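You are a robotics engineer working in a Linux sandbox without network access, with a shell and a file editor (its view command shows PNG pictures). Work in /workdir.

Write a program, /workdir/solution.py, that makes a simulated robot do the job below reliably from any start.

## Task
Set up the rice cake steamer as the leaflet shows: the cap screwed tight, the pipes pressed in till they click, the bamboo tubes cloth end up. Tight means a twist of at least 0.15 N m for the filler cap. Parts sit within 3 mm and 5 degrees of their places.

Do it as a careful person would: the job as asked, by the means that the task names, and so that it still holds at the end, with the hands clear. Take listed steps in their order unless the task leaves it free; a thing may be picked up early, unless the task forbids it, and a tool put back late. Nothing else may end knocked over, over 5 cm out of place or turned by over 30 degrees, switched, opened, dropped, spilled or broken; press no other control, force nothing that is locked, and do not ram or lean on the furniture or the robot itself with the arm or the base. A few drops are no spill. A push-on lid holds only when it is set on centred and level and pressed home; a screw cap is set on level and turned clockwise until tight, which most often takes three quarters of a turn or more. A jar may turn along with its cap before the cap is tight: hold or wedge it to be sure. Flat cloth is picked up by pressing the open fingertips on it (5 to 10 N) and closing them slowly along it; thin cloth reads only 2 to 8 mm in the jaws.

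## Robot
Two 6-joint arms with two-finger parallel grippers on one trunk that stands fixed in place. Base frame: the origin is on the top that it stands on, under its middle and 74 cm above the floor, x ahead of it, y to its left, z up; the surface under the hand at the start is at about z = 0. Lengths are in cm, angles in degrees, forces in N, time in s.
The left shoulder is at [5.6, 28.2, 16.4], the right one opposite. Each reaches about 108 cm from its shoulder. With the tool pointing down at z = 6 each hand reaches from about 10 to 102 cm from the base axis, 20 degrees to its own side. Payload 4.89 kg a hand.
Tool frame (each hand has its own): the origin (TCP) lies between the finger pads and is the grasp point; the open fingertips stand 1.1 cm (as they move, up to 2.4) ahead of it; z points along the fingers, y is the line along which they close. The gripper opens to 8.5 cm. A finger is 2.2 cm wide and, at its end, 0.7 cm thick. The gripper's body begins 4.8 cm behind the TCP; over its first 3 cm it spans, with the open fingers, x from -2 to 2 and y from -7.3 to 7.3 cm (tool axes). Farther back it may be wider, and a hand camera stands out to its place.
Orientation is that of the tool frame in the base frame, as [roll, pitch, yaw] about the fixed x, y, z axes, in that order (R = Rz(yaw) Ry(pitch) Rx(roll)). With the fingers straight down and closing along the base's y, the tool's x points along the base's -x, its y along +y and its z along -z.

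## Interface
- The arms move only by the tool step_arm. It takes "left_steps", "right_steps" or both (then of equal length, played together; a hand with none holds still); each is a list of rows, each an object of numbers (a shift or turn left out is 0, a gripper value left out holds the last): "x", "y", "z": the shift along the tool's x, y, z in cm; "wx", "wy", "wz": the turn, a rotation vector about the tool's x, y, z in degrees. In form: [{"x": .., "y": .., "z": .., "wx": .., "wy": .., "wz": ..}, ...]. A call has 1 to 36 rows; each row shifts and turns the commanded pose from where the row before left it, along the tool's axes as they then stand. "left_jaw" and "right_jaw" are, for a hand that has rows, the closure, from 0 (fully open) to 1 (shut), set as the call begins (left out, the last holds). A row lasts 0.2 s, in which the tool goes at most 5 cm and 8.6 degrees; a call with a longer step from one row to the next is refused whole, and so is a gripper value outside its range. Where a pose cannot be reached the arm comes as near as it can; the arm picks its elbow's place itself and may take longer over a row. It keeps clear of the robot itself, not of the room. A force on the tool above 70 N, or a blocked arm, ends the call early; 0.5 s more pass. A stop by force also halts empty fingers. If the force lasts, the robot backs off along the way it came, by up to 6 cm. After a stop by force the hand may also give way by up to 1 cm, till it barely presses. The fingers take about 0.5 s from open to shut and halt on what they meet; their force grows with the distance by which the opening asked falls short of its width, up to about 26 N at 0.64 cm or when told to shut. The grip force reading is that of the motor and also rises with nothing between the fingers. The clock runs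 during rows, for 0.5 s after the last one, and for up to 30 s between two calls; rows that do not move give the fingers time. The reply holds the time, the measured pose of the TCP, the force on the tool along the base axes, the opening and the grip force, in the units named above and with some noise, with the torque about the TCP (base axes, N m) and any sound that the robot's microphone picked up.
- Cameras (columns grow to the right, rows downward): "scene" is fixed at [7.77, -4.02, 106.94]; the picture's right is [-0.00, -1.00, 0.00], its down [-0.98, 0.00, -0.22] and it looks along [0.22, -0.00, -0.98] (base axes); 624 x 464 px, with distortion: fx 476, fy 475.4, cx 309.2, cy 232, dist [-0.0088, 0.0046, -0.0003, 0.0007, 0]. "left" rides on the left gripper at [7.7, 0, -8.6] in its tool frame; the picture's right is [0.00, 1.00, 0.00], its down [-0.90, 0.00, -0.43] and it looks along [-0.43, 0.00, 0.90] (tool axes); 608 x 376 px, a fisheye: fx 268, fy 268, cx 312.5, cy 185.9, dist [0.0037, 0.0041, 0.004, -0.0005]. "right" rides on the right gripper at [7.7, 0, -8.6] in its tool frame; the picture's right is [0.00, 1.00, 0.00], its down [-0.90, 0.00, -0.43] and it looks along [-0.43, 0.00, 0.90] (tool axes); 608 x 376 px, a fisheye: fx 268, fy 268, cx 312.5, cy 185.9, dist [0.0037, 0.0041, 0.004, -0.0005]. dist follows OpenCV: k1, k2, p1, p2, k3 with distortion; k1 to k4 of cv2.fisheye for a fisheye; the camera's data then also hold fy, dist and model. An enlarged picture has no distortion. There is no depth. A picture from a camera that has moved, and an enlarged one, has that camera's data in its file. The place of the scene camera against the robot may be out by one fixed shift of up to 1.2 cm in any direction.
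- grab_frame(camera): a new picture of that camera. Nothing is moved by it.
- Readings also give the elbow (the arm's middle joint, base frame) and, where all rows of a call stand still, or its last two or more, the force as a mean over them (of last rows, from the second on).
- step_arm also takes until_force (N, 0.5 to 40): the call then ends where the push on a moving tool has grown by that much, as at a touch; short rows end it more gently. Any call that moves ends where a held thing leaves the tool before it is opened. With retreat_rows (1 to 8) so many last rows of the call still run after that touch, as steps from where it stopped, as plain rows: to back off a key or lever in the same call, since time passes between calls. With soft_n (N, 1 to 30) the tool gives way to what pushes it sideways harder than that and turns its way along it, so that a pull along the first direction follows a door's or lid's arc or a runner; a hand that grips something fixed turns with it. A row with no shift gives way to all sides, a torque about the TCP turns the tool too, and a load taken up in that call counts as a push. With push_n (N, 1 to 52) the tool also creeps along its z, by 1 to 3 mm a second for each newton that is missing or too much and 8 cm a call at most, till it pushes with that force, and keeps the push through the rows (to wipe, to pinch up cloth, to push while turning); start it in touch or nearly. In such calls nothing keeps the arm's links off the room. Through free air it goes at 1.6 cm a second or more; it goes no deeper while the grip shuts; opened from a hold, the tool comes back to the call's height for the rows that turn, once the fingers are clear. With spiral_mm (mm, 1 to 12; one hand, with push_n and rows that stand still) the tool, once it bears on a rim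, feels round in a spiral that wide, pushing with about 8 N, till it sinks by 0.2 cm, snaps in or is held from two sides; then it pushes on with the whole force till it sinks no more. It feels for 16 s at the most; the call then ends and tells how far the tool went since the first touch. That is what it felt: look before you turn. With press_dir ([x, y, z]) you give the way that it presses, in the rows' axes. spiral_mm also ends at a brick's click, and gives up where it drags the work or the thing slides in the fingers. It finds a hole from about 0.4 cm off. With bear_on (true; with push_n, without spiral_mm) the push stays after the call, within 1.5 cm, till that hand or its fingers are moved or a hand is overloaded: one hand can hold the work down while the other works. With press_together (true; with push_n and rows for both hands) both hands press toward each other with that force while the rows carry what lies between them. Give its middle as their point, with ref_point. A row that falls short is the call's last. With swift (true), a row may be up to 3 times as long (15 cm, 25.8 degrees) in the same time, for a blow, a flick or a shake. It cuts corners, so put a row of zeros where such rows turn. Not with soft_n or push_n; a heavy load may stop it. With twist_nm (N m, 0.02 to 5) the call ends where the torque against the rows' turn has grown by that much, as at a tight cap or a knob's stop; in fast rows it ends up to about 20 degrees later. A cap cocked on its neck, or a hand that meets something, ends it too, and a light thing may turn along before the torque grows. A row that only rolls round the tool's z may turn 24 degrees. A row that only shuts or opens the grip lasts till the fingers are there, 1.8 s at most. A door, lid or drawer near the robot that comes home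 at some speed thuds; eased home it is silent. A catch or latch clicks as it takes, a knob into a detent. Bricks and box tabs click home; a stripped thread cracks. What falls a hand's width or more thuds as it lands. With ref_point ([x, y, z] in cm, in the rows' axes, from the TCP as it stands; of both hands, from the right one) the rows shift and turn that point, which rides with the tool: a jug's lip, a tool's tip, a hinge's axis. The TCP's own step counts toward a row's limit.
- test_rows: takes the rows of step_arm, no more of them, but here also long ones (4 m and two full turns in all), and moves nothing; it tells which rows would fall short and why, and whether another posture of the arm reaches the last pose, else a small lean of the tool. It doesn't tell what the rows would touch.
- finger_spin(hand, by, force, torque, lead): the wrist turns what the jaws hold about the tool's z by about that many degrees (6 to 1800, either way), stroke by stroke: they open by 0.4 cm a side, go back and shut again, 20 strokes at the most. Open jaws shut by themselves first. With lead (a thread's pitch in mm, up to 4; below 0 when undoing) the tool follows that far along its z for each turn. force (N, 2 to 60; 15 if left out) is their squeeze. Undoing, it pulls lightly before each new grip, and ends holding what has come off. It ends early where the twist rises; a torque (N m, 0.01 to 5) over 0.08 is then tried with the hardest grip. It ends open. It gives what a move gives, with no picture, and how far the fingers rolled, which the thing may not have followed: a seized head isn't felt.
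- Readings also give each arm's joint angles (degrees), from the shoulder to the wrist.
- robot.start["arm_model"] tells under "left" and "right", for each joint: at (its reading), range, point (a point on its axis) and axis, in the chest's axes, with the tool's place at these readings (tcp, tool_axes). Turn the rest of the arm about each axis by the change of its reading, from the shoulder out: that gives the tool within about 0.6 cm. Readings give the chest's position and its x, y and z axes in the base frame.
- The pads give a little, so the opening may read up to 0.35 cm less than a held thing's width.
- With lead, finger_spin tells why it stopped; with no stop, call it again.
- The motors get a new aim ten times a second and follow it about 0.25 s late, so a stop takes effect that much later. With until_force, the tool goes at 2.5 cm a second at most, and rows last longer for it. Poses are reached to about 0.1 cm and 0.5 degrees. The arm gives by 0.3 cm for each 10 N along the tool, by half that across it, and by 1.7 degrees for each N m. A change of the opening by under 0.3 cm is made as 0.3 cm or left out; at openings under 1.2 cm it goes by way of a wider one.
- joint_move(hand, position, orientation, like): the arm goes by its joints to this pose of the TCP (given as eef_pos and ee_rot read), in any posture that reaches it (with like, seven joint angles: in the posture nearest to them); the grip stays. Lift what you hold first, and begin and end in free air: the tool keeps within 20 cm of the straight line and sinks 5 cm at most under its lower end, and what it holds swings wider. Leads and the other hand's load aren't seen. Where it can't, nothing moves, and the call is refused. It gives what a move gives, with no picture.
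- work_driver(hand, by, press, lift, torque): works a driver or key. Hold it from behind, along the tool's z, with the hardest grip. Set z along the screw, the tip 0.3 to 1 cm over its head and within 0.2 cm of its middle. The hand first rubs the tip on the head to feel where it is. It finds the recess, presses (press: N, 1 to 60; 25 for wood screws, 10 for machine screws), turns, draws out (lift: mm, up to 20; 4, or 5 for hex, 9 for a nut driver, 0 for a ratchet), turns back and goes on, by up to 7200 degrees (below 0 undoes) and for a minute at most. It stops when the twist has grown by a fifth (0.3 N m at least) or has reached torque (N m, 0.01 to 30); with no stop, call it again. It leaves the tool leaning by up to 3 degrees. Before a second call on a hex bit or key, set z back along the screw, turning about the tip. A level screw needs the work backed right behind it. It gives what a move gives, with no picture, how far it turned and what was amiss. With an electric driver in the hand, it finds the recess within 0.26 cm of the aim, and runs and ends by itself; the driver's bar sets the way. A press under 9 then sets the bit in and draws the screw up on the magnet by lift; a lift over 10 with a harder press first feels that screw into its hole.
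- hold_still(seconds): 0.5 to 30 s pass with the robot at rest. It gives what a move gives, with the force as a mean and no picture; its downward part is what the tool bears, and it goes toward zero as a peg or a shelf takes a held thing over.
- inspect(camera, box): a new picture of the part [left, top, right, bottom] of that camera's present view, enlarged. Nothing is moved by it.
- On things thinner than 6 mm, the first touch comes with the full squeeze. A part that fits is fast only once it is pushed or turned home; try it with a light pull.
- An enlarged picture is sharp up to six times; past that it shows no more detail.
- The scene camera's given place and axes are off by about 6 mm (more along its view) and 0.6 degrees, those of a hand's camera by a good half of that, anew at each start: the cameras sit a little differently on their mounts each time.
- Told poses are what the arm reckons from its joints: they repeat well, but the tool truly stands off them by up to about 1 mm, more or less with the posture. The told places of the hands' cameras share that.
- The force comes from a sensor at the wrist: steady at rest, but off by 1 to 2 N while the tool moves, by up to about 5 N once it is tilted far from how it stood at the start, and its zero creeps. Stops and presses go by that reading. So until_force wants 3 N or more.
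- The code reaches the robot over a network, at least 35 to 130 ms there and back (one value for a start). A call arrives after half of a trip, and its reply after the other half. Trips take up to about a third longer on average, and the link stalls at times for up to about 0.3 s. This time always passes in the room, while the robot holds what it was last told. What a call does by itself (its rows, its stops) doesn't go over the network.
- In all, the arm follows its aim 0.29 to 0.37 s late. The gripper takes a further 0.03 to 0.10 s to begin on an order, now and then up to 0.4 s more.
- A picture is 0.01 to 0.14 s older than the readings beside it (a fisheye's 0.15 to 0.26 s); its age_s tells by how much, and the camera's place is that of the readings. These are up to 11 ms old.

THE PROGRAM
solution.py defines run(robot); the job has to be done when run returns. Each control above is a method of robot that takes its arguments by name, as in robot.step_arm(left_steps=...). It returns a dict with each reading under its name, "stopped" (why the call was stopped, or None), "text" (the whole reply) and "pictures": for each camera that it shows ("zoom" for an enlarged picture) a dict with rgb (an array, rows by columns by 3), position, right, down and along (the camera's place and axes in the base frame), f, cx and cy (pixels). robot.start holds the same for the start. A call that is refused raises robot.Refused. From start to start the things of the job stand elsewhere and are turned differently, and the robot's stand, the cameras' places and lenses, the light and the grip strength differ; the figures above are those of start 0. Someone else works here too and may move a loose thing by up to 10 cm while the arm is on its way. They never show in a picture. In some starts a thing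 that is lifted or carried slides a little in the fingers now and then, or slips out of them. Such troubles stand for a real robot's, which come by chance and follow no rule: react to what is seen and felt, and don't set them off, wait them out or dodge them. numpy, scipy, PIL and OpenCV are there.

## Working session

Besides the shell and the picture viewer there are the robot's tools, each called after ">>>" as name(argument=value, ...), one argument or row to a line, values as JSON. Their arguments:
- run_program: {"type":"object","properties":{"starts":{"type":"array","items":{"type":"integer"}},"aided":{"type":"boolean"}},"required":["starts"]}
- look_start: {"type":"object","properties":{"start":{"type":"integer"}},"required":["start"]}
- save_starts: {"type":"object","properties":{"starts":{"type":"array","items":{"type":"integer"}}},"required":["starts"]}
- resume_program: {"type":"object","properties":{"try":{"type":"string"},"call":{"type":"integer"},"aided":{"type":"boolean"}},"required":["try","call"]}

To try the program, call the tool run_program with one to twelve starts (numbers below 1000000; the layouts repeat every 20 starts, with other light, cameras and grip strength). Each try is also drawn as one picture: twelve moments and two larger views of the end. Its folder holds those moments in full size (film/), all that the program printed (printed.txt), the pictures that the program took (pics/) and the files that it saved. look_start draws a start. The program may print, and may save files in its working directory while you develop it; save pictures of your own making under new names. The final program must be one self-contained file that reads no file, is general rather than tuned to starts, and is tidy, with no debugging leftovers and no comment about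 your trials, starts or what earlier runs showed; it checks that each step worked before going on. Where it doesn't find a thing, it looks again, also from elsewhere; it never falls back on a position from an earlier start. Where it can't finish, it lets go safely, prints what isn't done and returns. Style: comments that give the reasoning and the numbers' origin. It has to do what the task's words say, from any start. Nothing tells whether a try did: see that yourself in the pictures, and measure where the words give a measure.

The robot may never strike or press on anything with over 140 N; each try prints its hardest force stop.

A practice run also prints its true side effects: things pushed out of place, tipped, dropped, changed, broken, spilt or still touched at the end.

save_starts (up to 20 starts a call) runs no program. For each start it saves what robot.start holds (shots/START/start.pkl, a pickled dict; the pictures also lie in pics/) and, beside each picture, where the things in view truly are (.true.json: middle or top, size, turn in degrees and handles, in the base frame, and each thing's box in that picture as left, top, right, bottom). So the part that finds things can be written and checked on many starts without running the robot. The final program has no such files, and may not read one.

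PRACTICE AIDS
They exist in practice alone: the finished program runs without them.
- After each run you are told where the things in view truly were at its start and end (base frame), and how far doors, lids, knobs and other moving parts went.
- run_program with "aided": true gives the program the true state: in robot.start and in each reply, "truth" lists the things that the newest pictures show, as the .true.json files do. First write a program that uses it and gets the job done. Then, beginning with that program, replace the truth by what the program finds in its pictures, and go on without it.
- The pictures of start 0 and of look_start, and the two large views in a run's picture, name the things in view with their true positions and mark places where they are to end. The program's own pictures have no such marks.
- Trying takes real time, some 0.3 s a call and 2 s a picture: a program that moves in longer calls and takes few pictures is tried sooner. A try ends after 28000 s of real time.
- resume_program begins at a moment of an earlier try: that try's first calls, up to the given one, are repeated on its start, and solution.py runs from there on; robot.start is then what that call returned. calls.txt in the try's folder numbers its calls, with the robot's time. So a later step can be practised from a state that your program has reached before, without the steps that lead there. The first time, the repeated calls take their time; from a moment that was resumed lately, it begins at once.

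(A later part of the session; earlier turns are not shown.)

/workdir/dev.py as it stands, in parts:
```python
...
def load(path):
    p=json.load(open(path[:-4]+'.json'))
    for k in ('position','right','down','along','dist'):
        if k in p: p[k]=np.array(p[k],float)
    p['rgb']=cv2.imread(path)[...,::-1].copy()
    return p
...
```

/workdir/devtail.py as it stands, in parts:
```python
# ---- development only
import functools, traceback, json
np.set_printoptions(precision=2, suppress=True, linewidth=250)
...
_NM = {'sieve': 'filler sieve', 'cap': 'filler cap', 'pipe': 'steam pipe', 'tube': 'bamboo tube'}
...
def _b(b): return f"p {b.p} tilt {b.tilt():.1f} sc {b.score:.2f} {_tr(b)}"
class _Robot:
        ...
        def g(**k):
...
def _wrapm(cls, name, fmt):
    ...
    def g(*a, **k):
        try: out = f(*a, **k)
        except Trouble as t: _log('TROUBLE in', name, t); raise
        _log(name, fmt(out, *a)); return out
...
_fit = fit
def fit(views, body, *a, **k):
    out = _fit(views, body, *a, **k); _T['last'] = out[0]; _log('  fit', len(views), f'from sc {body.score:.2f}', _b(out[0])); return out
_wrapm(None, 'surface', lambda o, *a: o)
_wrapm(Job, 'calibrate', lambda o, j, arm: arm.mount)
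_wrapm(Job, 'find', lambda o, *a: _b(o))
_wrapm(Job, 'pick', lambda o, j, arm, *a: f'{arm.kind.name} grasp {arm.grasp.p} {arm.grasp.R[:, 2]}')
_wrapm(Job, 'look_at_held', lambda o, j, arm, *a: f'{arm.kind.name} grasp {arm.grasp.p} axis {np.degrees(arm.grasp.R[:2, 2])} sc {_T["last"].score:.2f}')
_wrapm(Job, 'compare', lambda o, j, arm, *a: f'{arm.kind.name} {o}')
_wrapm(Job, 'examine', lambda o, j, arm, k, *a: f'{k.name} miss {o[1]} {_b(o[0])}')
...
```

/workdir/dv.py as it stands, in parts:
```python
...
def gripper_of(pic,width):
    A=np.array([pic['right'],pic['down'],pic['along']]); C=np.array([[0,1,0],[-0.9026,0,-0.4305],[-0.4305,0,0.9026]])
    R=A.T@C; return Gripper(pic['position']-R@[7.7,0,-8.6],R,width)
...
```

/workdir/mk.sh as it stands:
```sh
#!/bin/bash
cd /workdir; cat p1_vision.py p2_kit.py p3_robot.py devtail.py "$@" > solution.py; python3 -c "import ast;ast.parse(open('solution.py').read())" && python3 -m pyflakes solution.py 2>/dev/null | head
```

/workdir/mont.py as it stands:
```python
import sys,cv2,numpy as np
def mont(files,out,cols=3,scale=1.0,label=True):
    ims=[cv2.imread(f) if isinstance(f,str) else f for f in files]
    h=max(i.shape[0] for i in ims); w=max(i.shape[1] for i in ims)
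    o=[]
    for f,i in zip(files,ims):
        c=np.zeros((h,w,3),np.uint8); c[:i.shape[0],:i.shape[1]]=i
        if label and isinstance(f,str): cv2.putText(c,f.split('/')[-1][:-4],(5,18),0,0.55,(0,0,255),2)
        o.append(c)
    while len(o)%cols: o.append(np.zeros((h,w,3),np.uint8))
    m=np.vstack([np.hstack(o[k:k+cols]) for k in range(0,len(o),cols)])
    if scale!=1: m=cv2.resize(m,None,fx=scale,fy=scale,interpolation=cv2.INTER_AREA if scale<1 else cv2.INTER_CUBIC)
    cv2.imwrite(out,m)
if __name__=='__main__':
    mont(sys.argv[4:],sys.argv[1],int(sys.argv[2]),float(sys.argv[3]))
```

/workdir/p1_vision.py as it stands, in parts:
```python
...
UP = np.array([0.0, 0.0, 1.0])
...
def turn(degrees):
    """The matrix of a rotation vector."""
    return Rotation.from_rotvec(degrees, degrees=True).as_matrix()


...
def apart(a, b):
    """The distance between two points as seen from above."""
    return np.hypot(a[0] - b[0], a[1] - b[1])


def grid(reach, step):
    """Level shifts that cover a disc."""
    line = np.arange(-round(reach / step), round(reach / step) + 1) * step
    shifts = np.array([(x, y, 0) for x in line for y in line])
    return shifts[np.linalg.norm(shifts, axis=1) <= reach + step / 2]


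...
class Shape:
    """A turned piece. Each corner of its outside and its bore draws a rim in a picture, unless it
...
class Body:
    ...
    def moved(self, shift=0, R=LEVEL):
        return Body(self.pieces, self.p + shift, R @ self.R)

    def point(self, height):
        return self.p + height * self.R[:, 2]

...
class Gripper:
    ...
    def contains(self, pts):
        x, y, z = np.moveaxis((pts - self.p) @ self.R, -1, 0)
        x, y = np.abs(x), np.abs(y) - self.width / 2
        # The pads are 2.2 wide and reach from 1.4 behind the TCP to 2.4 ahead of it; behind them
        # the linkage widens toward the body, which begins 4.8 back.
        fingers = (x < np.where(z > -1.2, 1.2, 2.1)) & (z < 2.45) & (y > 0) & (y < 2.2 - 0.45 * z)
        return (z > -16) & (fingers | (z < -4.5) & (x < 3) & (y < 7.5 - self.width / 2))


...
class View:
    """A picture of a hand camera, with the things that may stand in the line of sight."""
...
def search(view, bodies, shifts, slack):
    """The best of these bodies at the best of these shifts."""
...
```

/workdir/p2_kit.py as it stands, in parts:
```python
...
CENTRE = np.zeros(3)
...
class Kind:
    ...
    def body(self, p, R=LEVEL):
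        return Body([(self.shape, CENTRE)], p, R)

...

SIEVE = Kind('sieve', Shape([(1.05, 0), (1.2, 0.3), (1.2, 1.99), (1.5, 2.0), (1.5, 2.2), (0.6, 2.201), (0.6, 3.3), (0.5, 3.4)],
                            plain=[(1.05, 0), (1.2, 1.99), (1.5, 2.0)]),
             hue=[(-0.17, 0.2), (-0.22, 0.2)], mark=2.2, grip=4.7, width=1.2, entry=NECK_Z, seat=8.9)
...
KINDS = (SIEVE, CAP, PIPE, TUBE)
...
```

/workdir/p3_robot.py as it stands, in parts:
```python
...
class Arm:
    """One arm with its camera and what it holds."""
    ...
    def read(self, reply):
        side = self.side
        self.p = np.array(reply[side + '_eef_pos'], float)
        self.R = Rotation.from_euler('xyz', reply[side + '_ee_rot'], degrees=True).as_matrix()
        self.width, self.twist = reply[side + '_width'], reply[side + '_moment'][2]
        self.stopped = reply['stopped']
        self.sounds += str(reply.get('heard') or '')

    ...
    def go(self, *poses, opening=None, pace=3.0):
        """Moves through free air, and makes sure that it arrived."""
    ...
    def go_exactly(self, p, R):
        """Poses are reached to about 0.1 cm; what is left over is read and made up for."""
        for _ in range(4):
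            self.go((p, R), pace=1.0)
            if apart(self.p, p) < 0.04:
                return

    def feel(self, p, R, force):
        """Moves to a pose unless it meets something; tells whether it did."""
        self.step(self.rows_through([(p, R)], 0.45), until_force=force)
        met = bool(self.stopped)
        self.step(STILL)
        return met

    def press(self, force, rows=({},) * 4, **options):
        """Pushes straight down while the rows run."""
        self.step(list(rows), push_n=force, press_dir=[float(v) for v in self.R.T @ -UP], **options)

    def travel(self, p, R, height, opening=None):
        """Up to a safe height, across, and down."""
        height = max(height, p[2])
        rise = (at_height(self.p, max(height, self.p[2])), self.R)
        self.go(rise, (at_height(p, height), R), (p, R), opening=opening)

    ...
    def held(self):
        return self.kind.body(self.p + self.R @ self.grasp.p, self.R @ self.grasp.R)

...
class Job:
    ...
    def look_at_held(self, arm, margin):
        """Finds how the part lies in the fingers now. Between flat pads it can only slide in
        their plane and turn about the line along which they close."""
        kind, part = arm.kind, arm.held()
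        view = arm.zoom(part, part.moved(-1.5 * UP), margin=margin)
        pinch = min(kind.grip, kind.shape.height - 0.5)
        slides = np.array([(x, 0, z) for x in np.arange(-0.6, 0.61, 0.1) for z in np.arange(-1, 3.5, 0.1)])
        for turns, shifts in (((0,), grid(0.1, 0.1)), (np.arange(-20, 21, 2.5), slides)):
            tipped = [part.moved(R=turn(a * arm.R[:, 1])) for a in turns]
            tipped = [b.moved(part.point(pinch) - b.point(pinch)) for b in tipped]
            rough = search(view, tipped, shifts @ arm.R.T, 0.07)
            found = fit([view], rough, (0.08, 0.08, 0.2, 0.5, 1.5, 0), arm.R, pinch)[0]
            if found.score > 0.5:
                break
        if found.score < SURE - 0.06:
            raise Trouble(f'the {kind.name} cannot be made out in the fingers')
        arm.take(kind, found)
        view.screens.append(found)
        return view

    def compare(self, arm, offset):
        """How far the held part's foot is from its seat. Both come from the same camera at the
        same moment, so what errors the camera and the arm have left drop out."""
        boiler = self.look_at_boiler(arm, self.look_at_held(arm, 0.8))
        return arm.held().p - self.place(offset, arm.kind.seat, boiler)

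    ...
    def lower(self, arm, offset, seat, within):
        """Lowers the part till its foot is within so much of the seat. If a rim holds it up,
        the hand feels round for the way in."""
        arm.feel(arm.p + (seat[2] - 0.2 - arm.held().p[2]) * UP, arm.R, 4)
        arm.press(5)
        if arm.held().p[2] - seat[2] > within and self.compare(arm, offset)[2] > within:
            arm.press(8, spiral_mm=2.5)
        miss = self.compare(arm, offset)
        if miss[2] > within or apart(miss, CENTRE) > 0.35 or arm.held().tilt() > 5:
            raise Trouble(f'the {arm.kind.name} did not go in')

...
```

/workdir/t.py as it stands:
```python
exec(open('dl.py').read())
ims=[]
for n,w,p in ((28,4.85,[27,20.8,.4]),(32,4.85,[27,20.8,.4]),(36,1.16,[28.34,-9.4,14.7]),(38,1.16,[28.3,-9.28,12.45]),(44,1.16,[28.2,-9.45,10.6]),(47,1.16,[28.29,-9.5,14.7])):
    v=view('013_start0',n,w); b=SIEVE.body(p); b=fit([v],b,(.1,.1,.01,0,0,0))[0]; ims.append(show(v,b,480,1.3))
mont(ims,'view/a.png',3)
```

View /workdir/view/a.png

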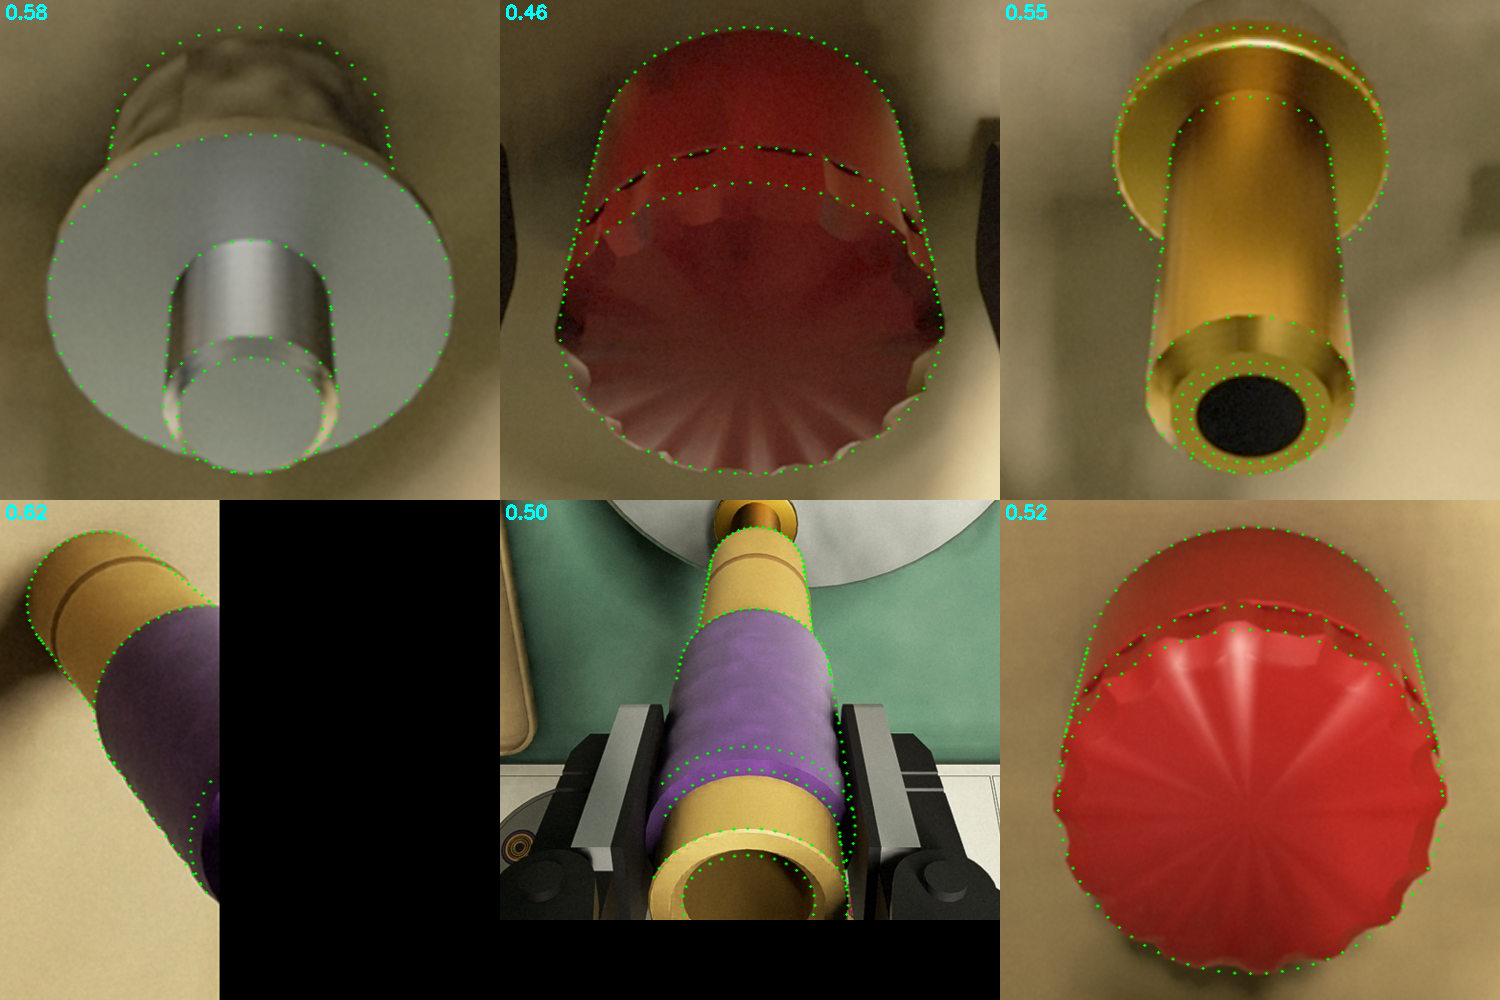

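```bash
cd /workdir; ls runs/013_start0/pics | grep png | tr '\n' ' '; sed -n 1,12p runs/013_start0/calls.txt
```

```text
000_left.png 000_right.png 000_scene.png 005_right.png 008_zoom.png 010_zoom.png 013_zoom.png 016_zoom.png 020_left.png 022_zoom.png 025_zoom.png 027_zoom.png 030_zoom.png 032_left.png 033_zoom.png 036_zoom.png 041_zoom.png 047_zoom.png 049_zoom.png 050_zoom.png 056_zoom.png 060_zoom.png 062_zoom.png 063_zoom.png 065_zoom.png 066_zoom.png 069_zoom.png 070_zoom.png 076_zoom.png 077_zoom.png 080_zoom.png 081_zoom.png 084_zoom.png 087_zoom.png 088_zoom.png 090_zoom.png 091_zoom.png 093_zoom.png 094_zoom.png 104_zoom.png 105_zoom.png 108_zoom.png 109_zoom.png 112_zoom.png 114_zoom.png 115_zoom.png 125_zoom.png 126_zoom.png 129_zoom.png 131_zoom.png 132_zoom.png 139_zoom.png 142_zoom.png 145_zoom.png 146_zoom.png 151_zoom.png 152_zoom.png 1 4.1 s step_arm
2 7.4 s step_arm
3 10.1 s step_arm
4 10.2 s grab_frame
5 12.8 s step_arm
6 12.9 s inspect
7 15.3 s step_arm
8 15.4 s inspect
9 19.1 s step_arm
10 19.2 s inspect
11 24.7 s step_arm
12 24.8 s inspect
```

```bash
cd /workdir; cat > dl.py <<'EOF'
for f in ('p1_vision.py','p2_kit.py','dv.py'): exec(open(f).read())
import re
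def mounts(run):
    L=[np.array(re.search(r'\[([^\]]*)\]\s*$',l).group(1).split(),float) for l in open(f'runs/{run}/log.txt') if re.match(r'\[\d+\] calibrate',l)]
    return dict(right=L[0],left=L[-1])
def picfile(run,n):
    calls=[int(l.split()[0]) for l in open(f'runs/{run}/calls.txt') if l.split()[-1] in('inspect','grab_frame')]
    files=sorted([p for p in glob.glob(f'runs/{run}/pics/*.png') if not p.split('/')[-1].startswith('000_')],key=lambda p:int(p.split('/')[-1].split('_')[0]))
    return files[calls.index(n)]
def view(run,n,width,side='left'):
    pic=load(picfile(run,n)); return View(pic,mounts(run)[side],[gripper_of(pic,width)])
EOF
python3 t.py
```

```text
(no output)
```

View /workdir/view/a.png

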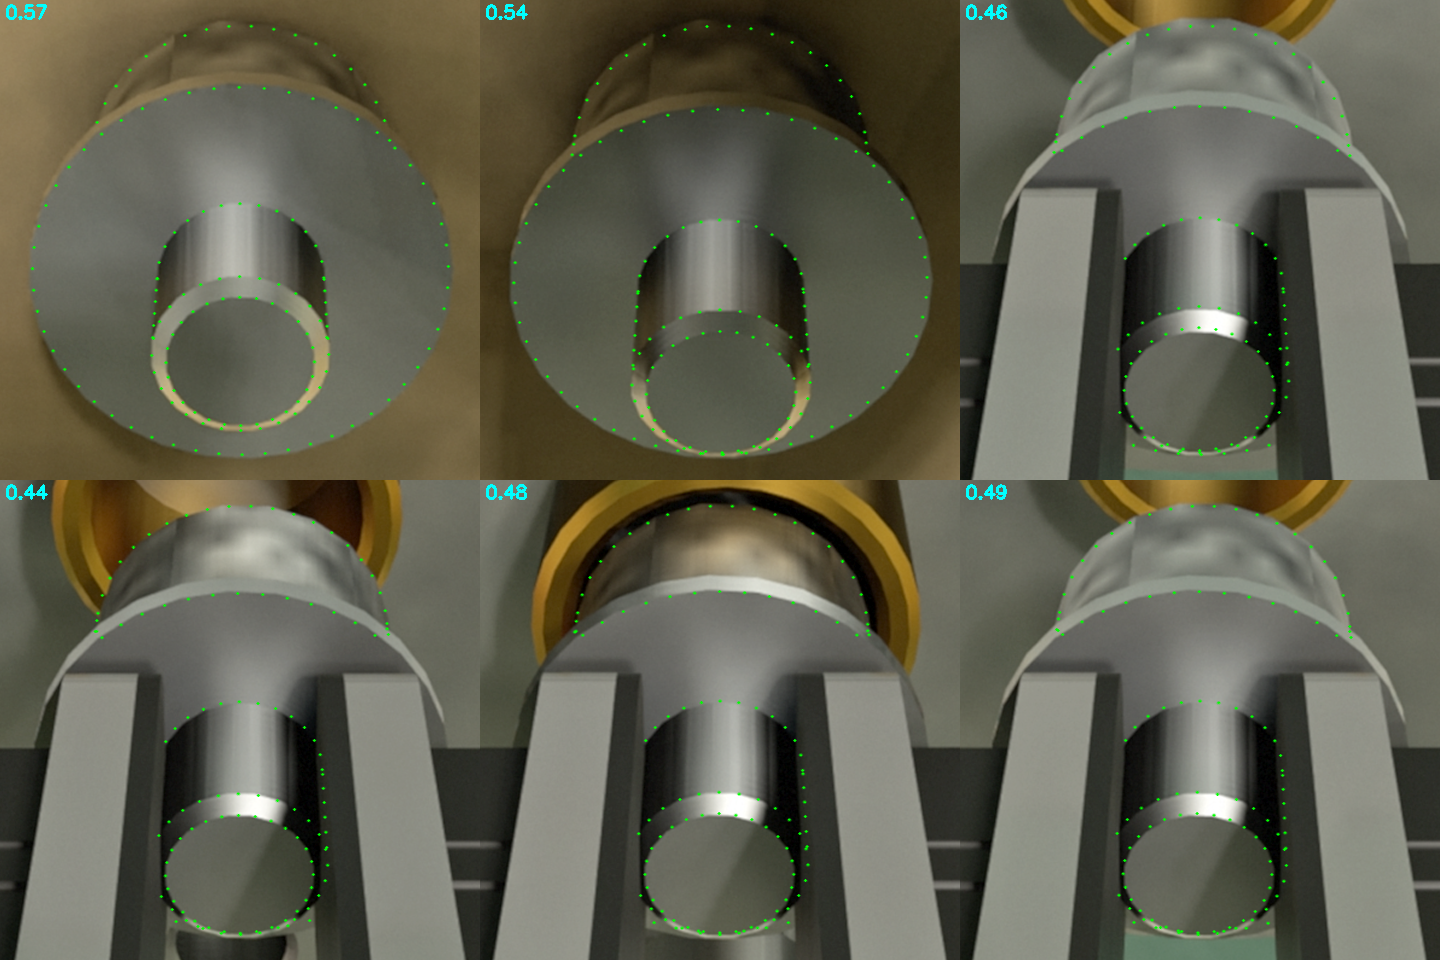

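```bash
cd /workdir; grep -v "fit " runs/013_start0/log.txt | sed -n 55,100p | cut -c1-250; echo; grep -v "fit " runs/013_start22/log.txt | sed -n 30,50p | cut -c1-250
```

```text
[62] compare sieve [-0.1  -0.03  1.53]
[63]    step l 4 {'push_n': 8, 'spiral_mm': 2.5} [27.96, -9.45, 13.58] [-179.1, 0.6, 179.1] F [4.8, -2.4, 6.0] Mz 0.06 w 1.2 25.5 ['the left tool went since the first touch: [-0.21, -0.07, -0.2]']
[64] look_at_held sieve grasp [ 1.09 -0.08  3.95] axis [-11.33   0.26] sc 0.39
[65] compare sieve [-1.15 -0.06  0.69]
[65] TROUBLE in install the sieve did not go in
[66]    step l 4 {} [27.68, -9.29, 18.15] [-179.5, 0.2, -179.9] F [0.2, 0.8, -0.4] Mz -0.01 w 1.2 26.1 
[67]    step l 6 {} [28.44, -9.46, 19.01] [180.0, 11.5, 180.0] F [0.7, 0.0, 0.3] Mz 0.01 w 1.2 26.0 
[68] look_at_held sieve grasp [-0.02 -0.08  4.44] axis [1.4 0.5] sc 0.44
[69]    step l 4 {} [28.1, -9.55, 16.95] [179.5, -1.6, -180.0] F [0.0, 0.6, -0.1] Mz 0.01 w 1.2 25.8 
[70] look_at_held sieve grasp [ 1.45 -0.08  3.86] axis [-19.11   0.51] sc 0.30
[71] compare sieve [-1.3  -0.19  4.21]
[72]    step l 5 {} [27.94, -9.37, 16.63] [179.5, 19.5, 180.0] F [1.7, -0.5, 0.6] Mz 0.03 w 1.2 26.1 
[73] look_at_held sieve grasp [-0.03 -0.02  4.65] axis [-0.83 -0.01] sc 0.52
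[74] compare sieve [1.62 0.06 3.36]
[75]    step l 5 {} [27.76, -9.35, 17.16] [179.9, 0.7, -180.0] F [-0.1, 0.1, 0.2] Mz -0.01 w 1.2 25.9 
[76] look_at_held sieve grasp [ 0.02 -0.04  4.58] axis [-0.77 -0.25] sc 0.45
[77] compare sieve [-0.09  0.06  3.73]
[78]    step l 4 {} [27.86, -9.34, 15.78] [-179.6, 0.8, 180.0] F [0.0, 0.6, 0.6] Mz -0.01 w 1.2 26.2 
[79]    step l 3 {} [27.84, -9.43, 15.78] [-179.6, 0.8, 180.0] F [-0.2, 0.5, 0.1] Mz -0.02 w 1.2 25.8 
[80]    step l 3 {} [27.86, -9.33, 15.87] [179.9, 0.8, 180.0] F [0.4, 0.4, -0.1] Mz 0.01 w 1.2 25.9 
[81]    step l 3 {} [27.86, -9.43, 15.87] [-179.6, 0.8, 180.0] F [-0.1, 0.5, -0.1] Mz 0.03 w 1.2 25.6 
[82]    step l 6 {'until_force': 4} [27.82, -9.41, 15.22] [-179.7, 0.7, 180.0] F [-0.8, 0.5, -0.3] Mz 0.01 w 1.2 26.0 ["stopped in row 3 (left hand): the force on the tool changed by as much as was asked; the commanded pose now lies on the row's line
[83]    step l 2 {} [27.84, -9.43, 15.27] [-179.6, 0.8, -180.0] F [-0.1, 0.5, 0.1] Mz 0.01 w 1.2 25.3 
[84]    step l 4 {'push_n': 5} [27.83, -9.4, 14.86] [-179.6, 0.7, 180.0] F [-0.1, 0.4, 0.3] Mz 0.0 w 1.2 25.6 
[85] look_at_held sieve grasp [-0.08 -0.06  4.72] axis [-0.47  0.05] sc 0.48
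[86] compare sieve [ 0.14 -0.05  1.2 ]
[87]    step l 4 {'push_n': 8, 'spiral_mm': 2.5} [27.7, -9.59, 13.55] [-179.5, 1.2, 179.1] F [4.3, -2.6, 5.0] Mz 0.03 w 1.2 25.9 ['the left tool went since the first touch: [-0.13, -0.18, -0.02]']
[88] look_at_held sieve grasp [ 1.1  -0.1   4.08] axis [-12.69   0.62] sc 0.39
[89] compare sieve [-1.12 -0.06  0.54]
[89] TROUBLE in install the sieve did not go in
[90]    step l 4 {} [27.49, -9.42, 18.27] [-179.8, 0.9, -180.0] F [0.3, 0.3, 0.2] Mz -0.01 w 1.2 26.0 
[91]    step l 6 {} [28.04, -9.65, 19.22] [179.4, 12.8, 179.9] F [1.1, 0.1, -0.1] Mz 0.02 w 1.2 26.1 
[92] look_at_held sieve grasp [-0.   -0.03  4.65] axis [-1.26  0.34] sc 0.50
[93]    step l 4 {} [27.72, -9.66, 17.14] [179.8, 1.3, -180.0] F [0.3, 0.2, -0.1] Mz 0.0 w 1.2 25.8 
[94] look_at_held sieve grasp [ 0.01 -0.03  4.65] axis [-1.65  0.04] sc 0.45
[95] compare sieve [ 0.1  -0.13  3.59]
[96]    step l 4 {} [27.63, -9.47, 15.94] [179.8, 1.3, -180.0] F [0.1, 0.1, 0.5] Mz 0.01 w 1.2 26.3 
[97]    step l 3 {} [27.61, -9.47, 15.94] [179.8, 1.8, -180.0] F [0.3, -0.2, 0.4] Mz 0.01 w 1.2 25.5 
[98]    step l 3 {} [27.49, -9.58, 15.93] [-179.7, 1.8, -180.0] F [0.0, 0.1, -0.1] Mz 0.01 w 1.2 25.6 
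[99]    step l 3 {} [27.61, -9.47, 15.92] [179.8, 1.8, 180.0] F [0.6, 0.5, 0.1] Mz 0.0 w 1.2 25.6 
[100]    step l 6 {'until_force': 4} [27.62, -9.52, 13.57] [179.9, 1.6, -180.0] F [0.3, 0.4, 0.7] Mz 0.01 w 1.2 26.0 ["stopped in row 6 (left hand): the force on the tool changed by as much as was asked; the commanded pose now lies on the row's line,
[101]    step l 2 {} [27.61, -9.53, 13.58] [179.9, 1.6, -180.0] F [0.2, 0.2, 0.7] Mz 0.01 w 1.2 26.3 
[102]    step l 4 {'push_n': 5} [27.62, -9.53, 13.57] [179.9, 1.5, 179.9] F [0.1, 1.1, 5.5] Mz 0.0 w 1.2 25.3 
[103] look_at_held sieve grasp [ 1.24 -0.06  3.99] axis [-14.75   0.2 ] sc 0.37
[104] compare sieve [-1.22 -0.01  0.64]
[104] TROUBLE in install the sieve did not go in

[39] TROUBLE in look_at_held the sieve cannot be made out in the fingers
[39] TROUBLE in compare the sieve cannot be made out in the fingers
[39] TROUBLE in install the sieve cannot be made out in the fingers
[40]    step l 2 {} [35.85, 2.03, 19.17] [-179.3, 0.8, 179.6] F [-0.5, 0.0, -0.6] Mz 0.0 w 1.16 27.9 
[41]    step l 5 {} [35.83, 1.94, 19.79] [-179.2, 1.3, -179.9] F [-0.6, 0.4, -0.7] Mz 0.0 w 1.16 27.9 
[42] look_at_held sieve grasp [-0.11  0.03  4.86] axis [-1.04 -0.96] sc 0.50
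[43]    step l 4 {} [35.9, 2.0, 17.32] [-179.2, 1.3, -179.9] F [-0.4, 0.0, 0.3] Mz 0.02 w 1.16 28.1 
[44] look_at_held sieve grasp [-0.15  0.01  4.88] axis [-1.19 -1.08] sc 0.45
[45] compare sieve [0.03 0.08 3.56]
[46]    step l 4 {} [35.83, 1.89, 16.17] [-178.7, 1.2, -179.9] F [-0.4, -0.3, 0.4] Mz 0.02 w 1.16 27.8 
[47]    step l 3 {} [35.86, 1.99, 16.16] [-178.7, 1.2, -179.9] F [-0.3, 0.1, 0.3] Mz 0.02 w 1.16 28.2 
[48]    step l 3 {} [35.98, 1.95, 16.2] [-179.3, 0.9, -179.9] F [-0.4, 0.0, -0.2] Mz 0.01 w 1.16 27.9 
[49]    step l 3 {} [35.87, 1.9, 16.14] [-178.7, 1.2, 179.6] F [-0.5, -0.3, -0.3] Mz 0.02 w 1.16 27.5 
[50]    step l 6 {'until_force': 4} [35.89, 1.92, 15.48] [-178.7, 1.2, 179.6] F [-0.4, 0.0, -0.7] Mz 0.01 w 1.16 27.9 ["stopped in row 4 (left hand): the force on the tool changed by as much as was asked; the commanded pose now lies on the row's line
[51]    step l 2 {} [35.89, 1.92, 15.49] [-178.7, 1.2, 179.6] F [-0.6, -0.1, -0.7] Mz 0.01 w 1.16 27.8 
[52]    step l 4 {'push_n': 5} [35.88, 1.9, 14.71] [-178.7, 1.2, 179.6] F [-0.5, 0.0, 0.2] Mz 0.02 w 1.16 28.0 
[53] look_at_held sieve grasp [-0.61 -0.01  4.73] axis [ 9.97 -1.08] sc 0.37
[54] compare sieve [ 0.48 -0.07  1.07]
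[55]    step l 4 {'push_n': 8, 'spiral_mm': 2.5} [35.61, 1.98, 13.53] [-178.3, 1.4, 179.6] F [0.7, -7.4, 7.9] Mz 0.03 w 1.19 27.4 ['the left tool went since the first touch: [-0.26, 0.07, -0.27]']
[56] look_at_held sieve grasp [ 1.17 -0.04  3.74] axis [-12.85  -0.74] sc 0.37
[57] compare sieve [-1.31 -0.    0.86]
```

```bash
cd /workdir; python3 - <<'EOF'
s=open('p1_vision.py').read()
s=s.replace('''        fingers = (x < np.where(z > -1.2, 1.2, 2.1)) & (z < 2.45) & (y > 0) & (y < 2.2 - 0.45 * z)
        return''','''        pads = (x < 1.15) & (z < 2.4) & (y > 0) & (y < 0.8)
        links = (x < np.where(z > -1.2, 1.2, 2.1)) & (z < 1.7) & (y > 0) & (y < 2.2 - 0.45 * z)
        fingers = pads | links
        return''')
open('p1_vision.py','w').write(s)
s=open('p2_kit.py').read()
s=s.replace("Shape([(1.05, 0), (1.2, 0.3), (1.2, 1.99), (1.5, 2.0), (1.5, 2.2), (0.6, 2.201), (0.6, 3.3), (0.5, 3.4)],\n                            plain=[(1.05, 0), (1.2, 1.99), (1.5, 2.0)])",
"Shape([(1.0, 0), (1.2, 0.22), (1.2, 1.999), (1.54, 2.0), (1.54, 2.2), (0.6, 2.201), (0.6, 3.3), (0.5, 3.4)],\n                            plain=[(1.0, 0), (1.2, 1.999)])")
open('p2_kit.py','w').write(s)
s=open('p3_robot.py').read()
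s=s.replace('''        """Poses are reached to about 0.1 cm; what is left over is read and made up for."""
        for _ in range(4):
            self.go((p, R), pace=1.0)
            if apart(self.p, p) < 0.04:
                return
''','''        """Poses are reached to about 0.1 cm and half a degree. What that leaves over at the held
        part's foot is read and made up for by shifts alone, as each turn brings a new error."""
        foot = self.grasp.p if self.kind else CENTRE
        self.go((p, R), pace=1.0)
        for _ in range(4):
            left_over = p + R @ foot - self.p - self.R @ foot
            if apart(left_over, CENTRE) < 0.035:
                return
            self.go((self.p + 0.8 * left_over * [1, 1, 0], self.R))
''')
s=s.replace('''        for turns, shifts in (((0,), grid(0.1, 0.1)), (np.arange(-20, 21, 2.5), slides)):
            tipped = [part.moved(R=turn(a * arm.R[:, 1])) for a in turns]
            tipped = [b.moved(part.point(pinch) - b.point(pinch)) for b in tipped]
            rough = search(view, tipped, shifts @ arm.R.T, 0.07)
            found = fit([view], rough, (0.08, 0.08, 0.2, 0.5, 1.5, 0), arm.R, pinch)[0]
            if found.score > 0.5:
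                break
''','''        view.screens.append(self.boiler)
        found = fit([view], part, (0.04, 0.06, 0.15, 0.3, 0.7, 0), arm.R, pinch)[0]
        for turns in ((0,), (-4, -2, 2, 4), np.r_[-30:-5:3, 6:31:3]):
            if found.score < 0.62:
                tipped = [part.moved(R=turn(a * arm.R[:, 1])) for a in turns]
                tipped = [b.moved(part.point(pinch) - b.point(pinch)) for b in tipped]
                rough = search(view, tipped, slides @ arm.R.T, 0.05)
                other = fit([view], rough, (0.08, 0.06, 0.15, 0.3, 1.5, 0), arm.R, pinch)[0]
                found = other if other.score > found.score + 0.04 else found
''')
s=s.replace("np.arange(-0.6, 0.61, 0.1) for z in np.arange(-1, 3.5, 0.1)","np.arange(-7, 8) * 0.07 for z in np.arange(-14, 50) * 0.07")
s=s.replace("        view.screens.append(found)\n        return view","        view.screens[-1] = found\n        return view")
s=s.replace('''        arm.feel(arm.p + (seat[2] - 0.2 - arm.held().p[2]) * UP, arm.R, 4)
        arm.press(5)
        if arm.held().p[2] - seat[2] > within and self.compare(arm, offset)[2] > within:
            arm.press(8, spiral_mm=2.5)
        miss = self.compare(arm, offset)
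''','''        arm.feel(arm.p + (seat[2] - arm.held().p[2]) * UP, arm.R, 4)
        arm.sink(6, arm.p[2] + seat[2] - 0.6 - arm.held().p[2])
        miss = self.compare(arm, offset)
        if miss[2] > within and apart(miss, CENTRE) < 0.5:
            arm.press(8, spiral_mm=2.5)
            miss = self.compare(arm, offset)
''')
s=s.replace('''    def travel(self''','''    def sink(self, force, lowest):
        """Pushes till the hand goes no deeper, or is lower than any seat would let it."""
        for _ in range(8):
            before = self.p[2]
            self.press(force)
            if before - self.p[2] < 0.06 or self.p[2] < lowest:
                return

    def travel(self''')
open('p3_robot.py','w').write(s)
s=open('devtail.py').read()
s=s.replace('''    out = _fit(views, body, *a, **k); _T['last'] = out[0];''','''    out = _fit(views, body, *a, **k); _T['last'] = out[0]
    if len(body.pieces) == 1:
        v = views[0]; g = v.screens[0]; kd = [q.name for q in KINDS if q.shape is body.pieces[0][0]][0]
        _REC.append(dict(n=v.n, kind=kd, caller=sys._getframe(1).f_code.co_name, mount=v.mount.tolist(), gp=g.p.tolist(), gR=g.R.tolist(), gw=g.width, p=out[0].p.tolist(), R=out[0].R.tolist(), score=float(out[0].score),
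                         truth=[t for t in _T['truth'] or [] if t['name'] in (_NM[kd], 'tin boiler')]))
        json.dump(_REC, open('rec.json', 'w'))
   ''')
s=s.replace("import functools, traceback, json","import functools, traceback, json, sys\n_REC = []")
s=s.replace("_wrapm(None, 'surface'","""_vo = Arm.view_of
def _view_of(self, pic):
    v = _vo(self, pic); v.n = _T['n']; v.mount = self.mount.copy(); return v
Arm.view_of = _view_of
_wrapm(None, 'surface'""")
s=s.replace("""axis {np.degrees(arm.grasp.R[:2, 2])} sc {_T["last"].score:.2f}')""","""axis {np.degrees(arm.grasp.R[:2, 2])} {_b(o.screens[-1])}')""")
s=s.replace("l[:150]","l[:70]")
open('devtail.py','w').write(s)
EOF
./mk.sh
```

```text
(no output)
```

>>> run_program(
  starts=[0,22,33],
  aided=true,
)

```text
start 0: the program ran to its end; ended at 277 s after 229 calls; force stops 0; side effects: none; picture: runs/014_start0/film.png
truly, at the start (base frame, cm): tin boiler middle [28.2, -9.5, 5.5], turned -90.0 degrees; bamboo tube middle [34.0, -29.0, 6.4], turned -90.0 degrees; bamboo tube middle [34.0, -37.5, 6.4], turned -90.0 degrees; bamboo tube middle [34.0, -46.0, 6.4], turned -90.0 degrees; filler sieve middle [27.0, 20.8, 2.1], turned -100.0 degrees; steam pipe middle [40.1, 32.2, 3.1], turned -100.0 degrees; steam pipe middle [38.7, 23.8, 3.1], turned -100.0 degrees; steam pipe middle [37.2, 15.4, 3.1], turned -100.0 degrees; filler cap middle [28.7, 30.6, 2.1], turned -100.0 degrees; steamer leaflet middle [60.6, -8.4, 13.3], turned -90.0 degrees; beige parts tray middle [34.7, 24.5, 0.8], turned -100.0 degrees; yellow t-shirt middle [46.0, 53.3, 2.6], its own corners (two of the hem, then the upper outer ends) [[42.5, 55.0, 0.2], [41.1, 53.1, 0.2], [45.9, 44.7, 0.1], [37.3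, 63.0, 0.1]], the middle of its top edge [47.0, 58.7, 0.2], 24% lying open; beige peg tray middle [34.0, -37.5, 1.1], turned -90.0 degrees
truly, at the end (base frame, cm): tin boiler middle [28.2, -9.5, 5.5], turned -90.0 degrees; bamboo tube middle [34.0, -29.0, 6.4], turned -90.0 degrees; bamboo tube middle [34.0, -37.5, 6.4], turned -90.0 degrees; bamboo tube middle [34.0, -46.0, 6.4], turned -90.0 degrees; steam pipe middle [40.1, 32.2, 3.1], turned -100.0 degrees; steam pipe middle [38.7, 23.8, 3.1], turned -100.0 degrees; steam pipe middle [37.2, 15.4, 3.1], turned -100.0 degrees; filler cap middle [28.2, -9.5, 12.1], turned 107.0 degrees; beige parts tray middle [34.7, 24.5, 0.8], turned -100.0 degrees; beige peg tray middle [34.0, -37.5, 1.1], turned -90.0 degrees
the boiler was not where it had been; trying again
no loose cap is to be seen; trying again
no loose cap is to be seen; trying again
no loose cap is to be seen; trying again
no loose cap is to be seen; trying again
gave up: no loose cap is to be seen

start 22: the program ran to its end; ended at 261 s after 165 calls; force stops 0; side effects: none; picture: runs/014_start22/film.png
truly, at the start (base frame, cm): tin boiler middle [36.2, 1.9, 5.5], turned -93.0 degrees; bamboo tube middle [35.2, -20.3, 6.4], turned -84.0 degrees; bamboo tube middle [36.1, -28.7, 6.4], turned -84.0 degrees; bamboo tube middle [37.1, -37.2, 6.4], turned -84.0 degrees; filler sieve middle [32.2, 30.4, 2.1], turned -100.0 degrees; steam pipe middle [45.4, 41.8, 3.1], turned -100.0 degrees; steam pipe middle [43.9, 33.5, 3.1], turned -100.0 degrees; steam pipe middle [42.5, 25.1, 3.1], turned -100.0 degrees; filler cap middle [33.9, 40.3, 2.1], turned -100.0 degrees; beige parts tray middle [40.0, 34.2, 0.8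], turned -100.0 degrees; steamer leaflet middle [65.6, 1.6, 13.3], turned -90.0 degrees; yellow t-shirt middle [51.0, 63.3, 2.6], its own corners (two of the hem, then the upper outer ends) [[47.5, 65.0, 0.2], [46.1, 63.1, 0.2], [50.9, 54.6, 0.1], [42.3, 73.0, 0.1]], the middle of its top edge [52.0, 68.6, 0.2], 24% lying open; beige peg tray middle [36.1, -28.7, 1.1], turned -84.0 degrees
truly, at the end (base frame, cm): tin boiler middle [36.2, 1.9, 5.5], turned -93.0 degrees; bamboo tube middle [35.2, -20.3, 6.4], turned -84.0 degrees; bamboo tube middle [36.1, -28.7, 6.4], turned -84.0 degrees; bamboo tube middle [37.1, -37.2, 6.4], turned -84.0 degrees; steam pipe middle [45.4, 41.8, 3.1], turned -100.0 degrees; steam pipe middle [43.9, 33.5, 3.1], turned -100.0 degrees; steam pipe middle [42.5, 25.1, 3.1], turned -100.0 degrees; filler cap middle [36.2, 1.9, 12.1], turned 107.0 degrees; beige parts tray middle [40.0, 34.2, 0.8], turned -100.0 degrees; beige peg tray middle [36.1, -28.7, 1.1], turned -84.0 degrees
the boiler was not where it had been; trying again
no loose cap is to be seen; trying again
no loose cap is to be seen; trying again
no loose cap is to be seen; trying again
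no loose cap is to be seen; trying again
gave up: no loose cap is to be seen

start 33: the program ran to its end; ended at 324 s after 257 calls; force stops 0; side effects: none; picture: runs/014_start33/film.png
truly, at the start (base frame, cm): tin boiler middle [30.3, -7.4, 5.5], turned -88.0 degrees; bamboo tube middle [31.7, -31.7, 6.4], turned -89.0 degrees; bamboo tube middle [31.8, -40.2, 6.4], turned -89.0 degrees; bamboo tube middle [31.9, -48.7, 6.4], turned -89.0 degrees; filler sieve middle [25.8, 20.0, 2.1], turned -101.0 degrees; steam pipe middle [39.2, 31.1, 3.1], turned -101.0 degrees; steam pipe middle [37.5, 22.7, 3.1], turned -101.0 degrees; steam pipe middle [35.9, 14.4, 3.1], turned -101.0 degrees; filler cap middle [27.7, 29.8, 2.1], turned -101.0 degrees; steamer leaflet middle [60.6, -8.4, 13.3], turned -90.0 degrees; yellow t-shirt middle [46.0, 53.3, 2.6], its own corners (two of the hem, then the upper outer ends) [[42.5, 55.0, 0.2], [41.1, 53.1, 0.2], [45.9, 44.6, 0.1], [37.3, 63.0, 0.1]], the middle of its top edge [47.0, 58.6, 0.2], 24% lying open; beige parts tray middle [33.6, 23.5, 0.8], turned -101.0 degrees
truly, at the end (base frame, cm): tin boiler middle [30.2, -7.5, 5.5], turned -88.0 degrees; bamboo tube middle [31.7, -31.7, 6.4], turned -89.0 degrees; bamboo tube middle [31.8, -40.2, 6.4], turned -89.0 degrees; bamboo tube middle [31.9, -48.7, 6.4], turned -89.0 degrees; steam pipe middle [39.2, 31.1, 3.1], turned -101.0 degrees; steam pipe middle [37.5, 22.7, 3.1], turned -101.0 degrees; steam pipe middle [35.9, 14.4, 3.1], turned -101.0 degrees; filler cap middle [30.2, -7.5, 11.7], turned 6.0 degrees; beige parts tray middle [33.6, 23.5, 0.8], turned -101.0 degrees; beige peg tray middle [31.8, -40.2, 1.1], turned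 -89.0 degrees
the cap is no longer where it was; trying again
the boiler was not where it had been; trying again
no loose cap is to be seen; trying again
no loose cap is to be seen; trying again
no loose cap is to be seen; trying again
gave up: no loose cap is to be seen
```

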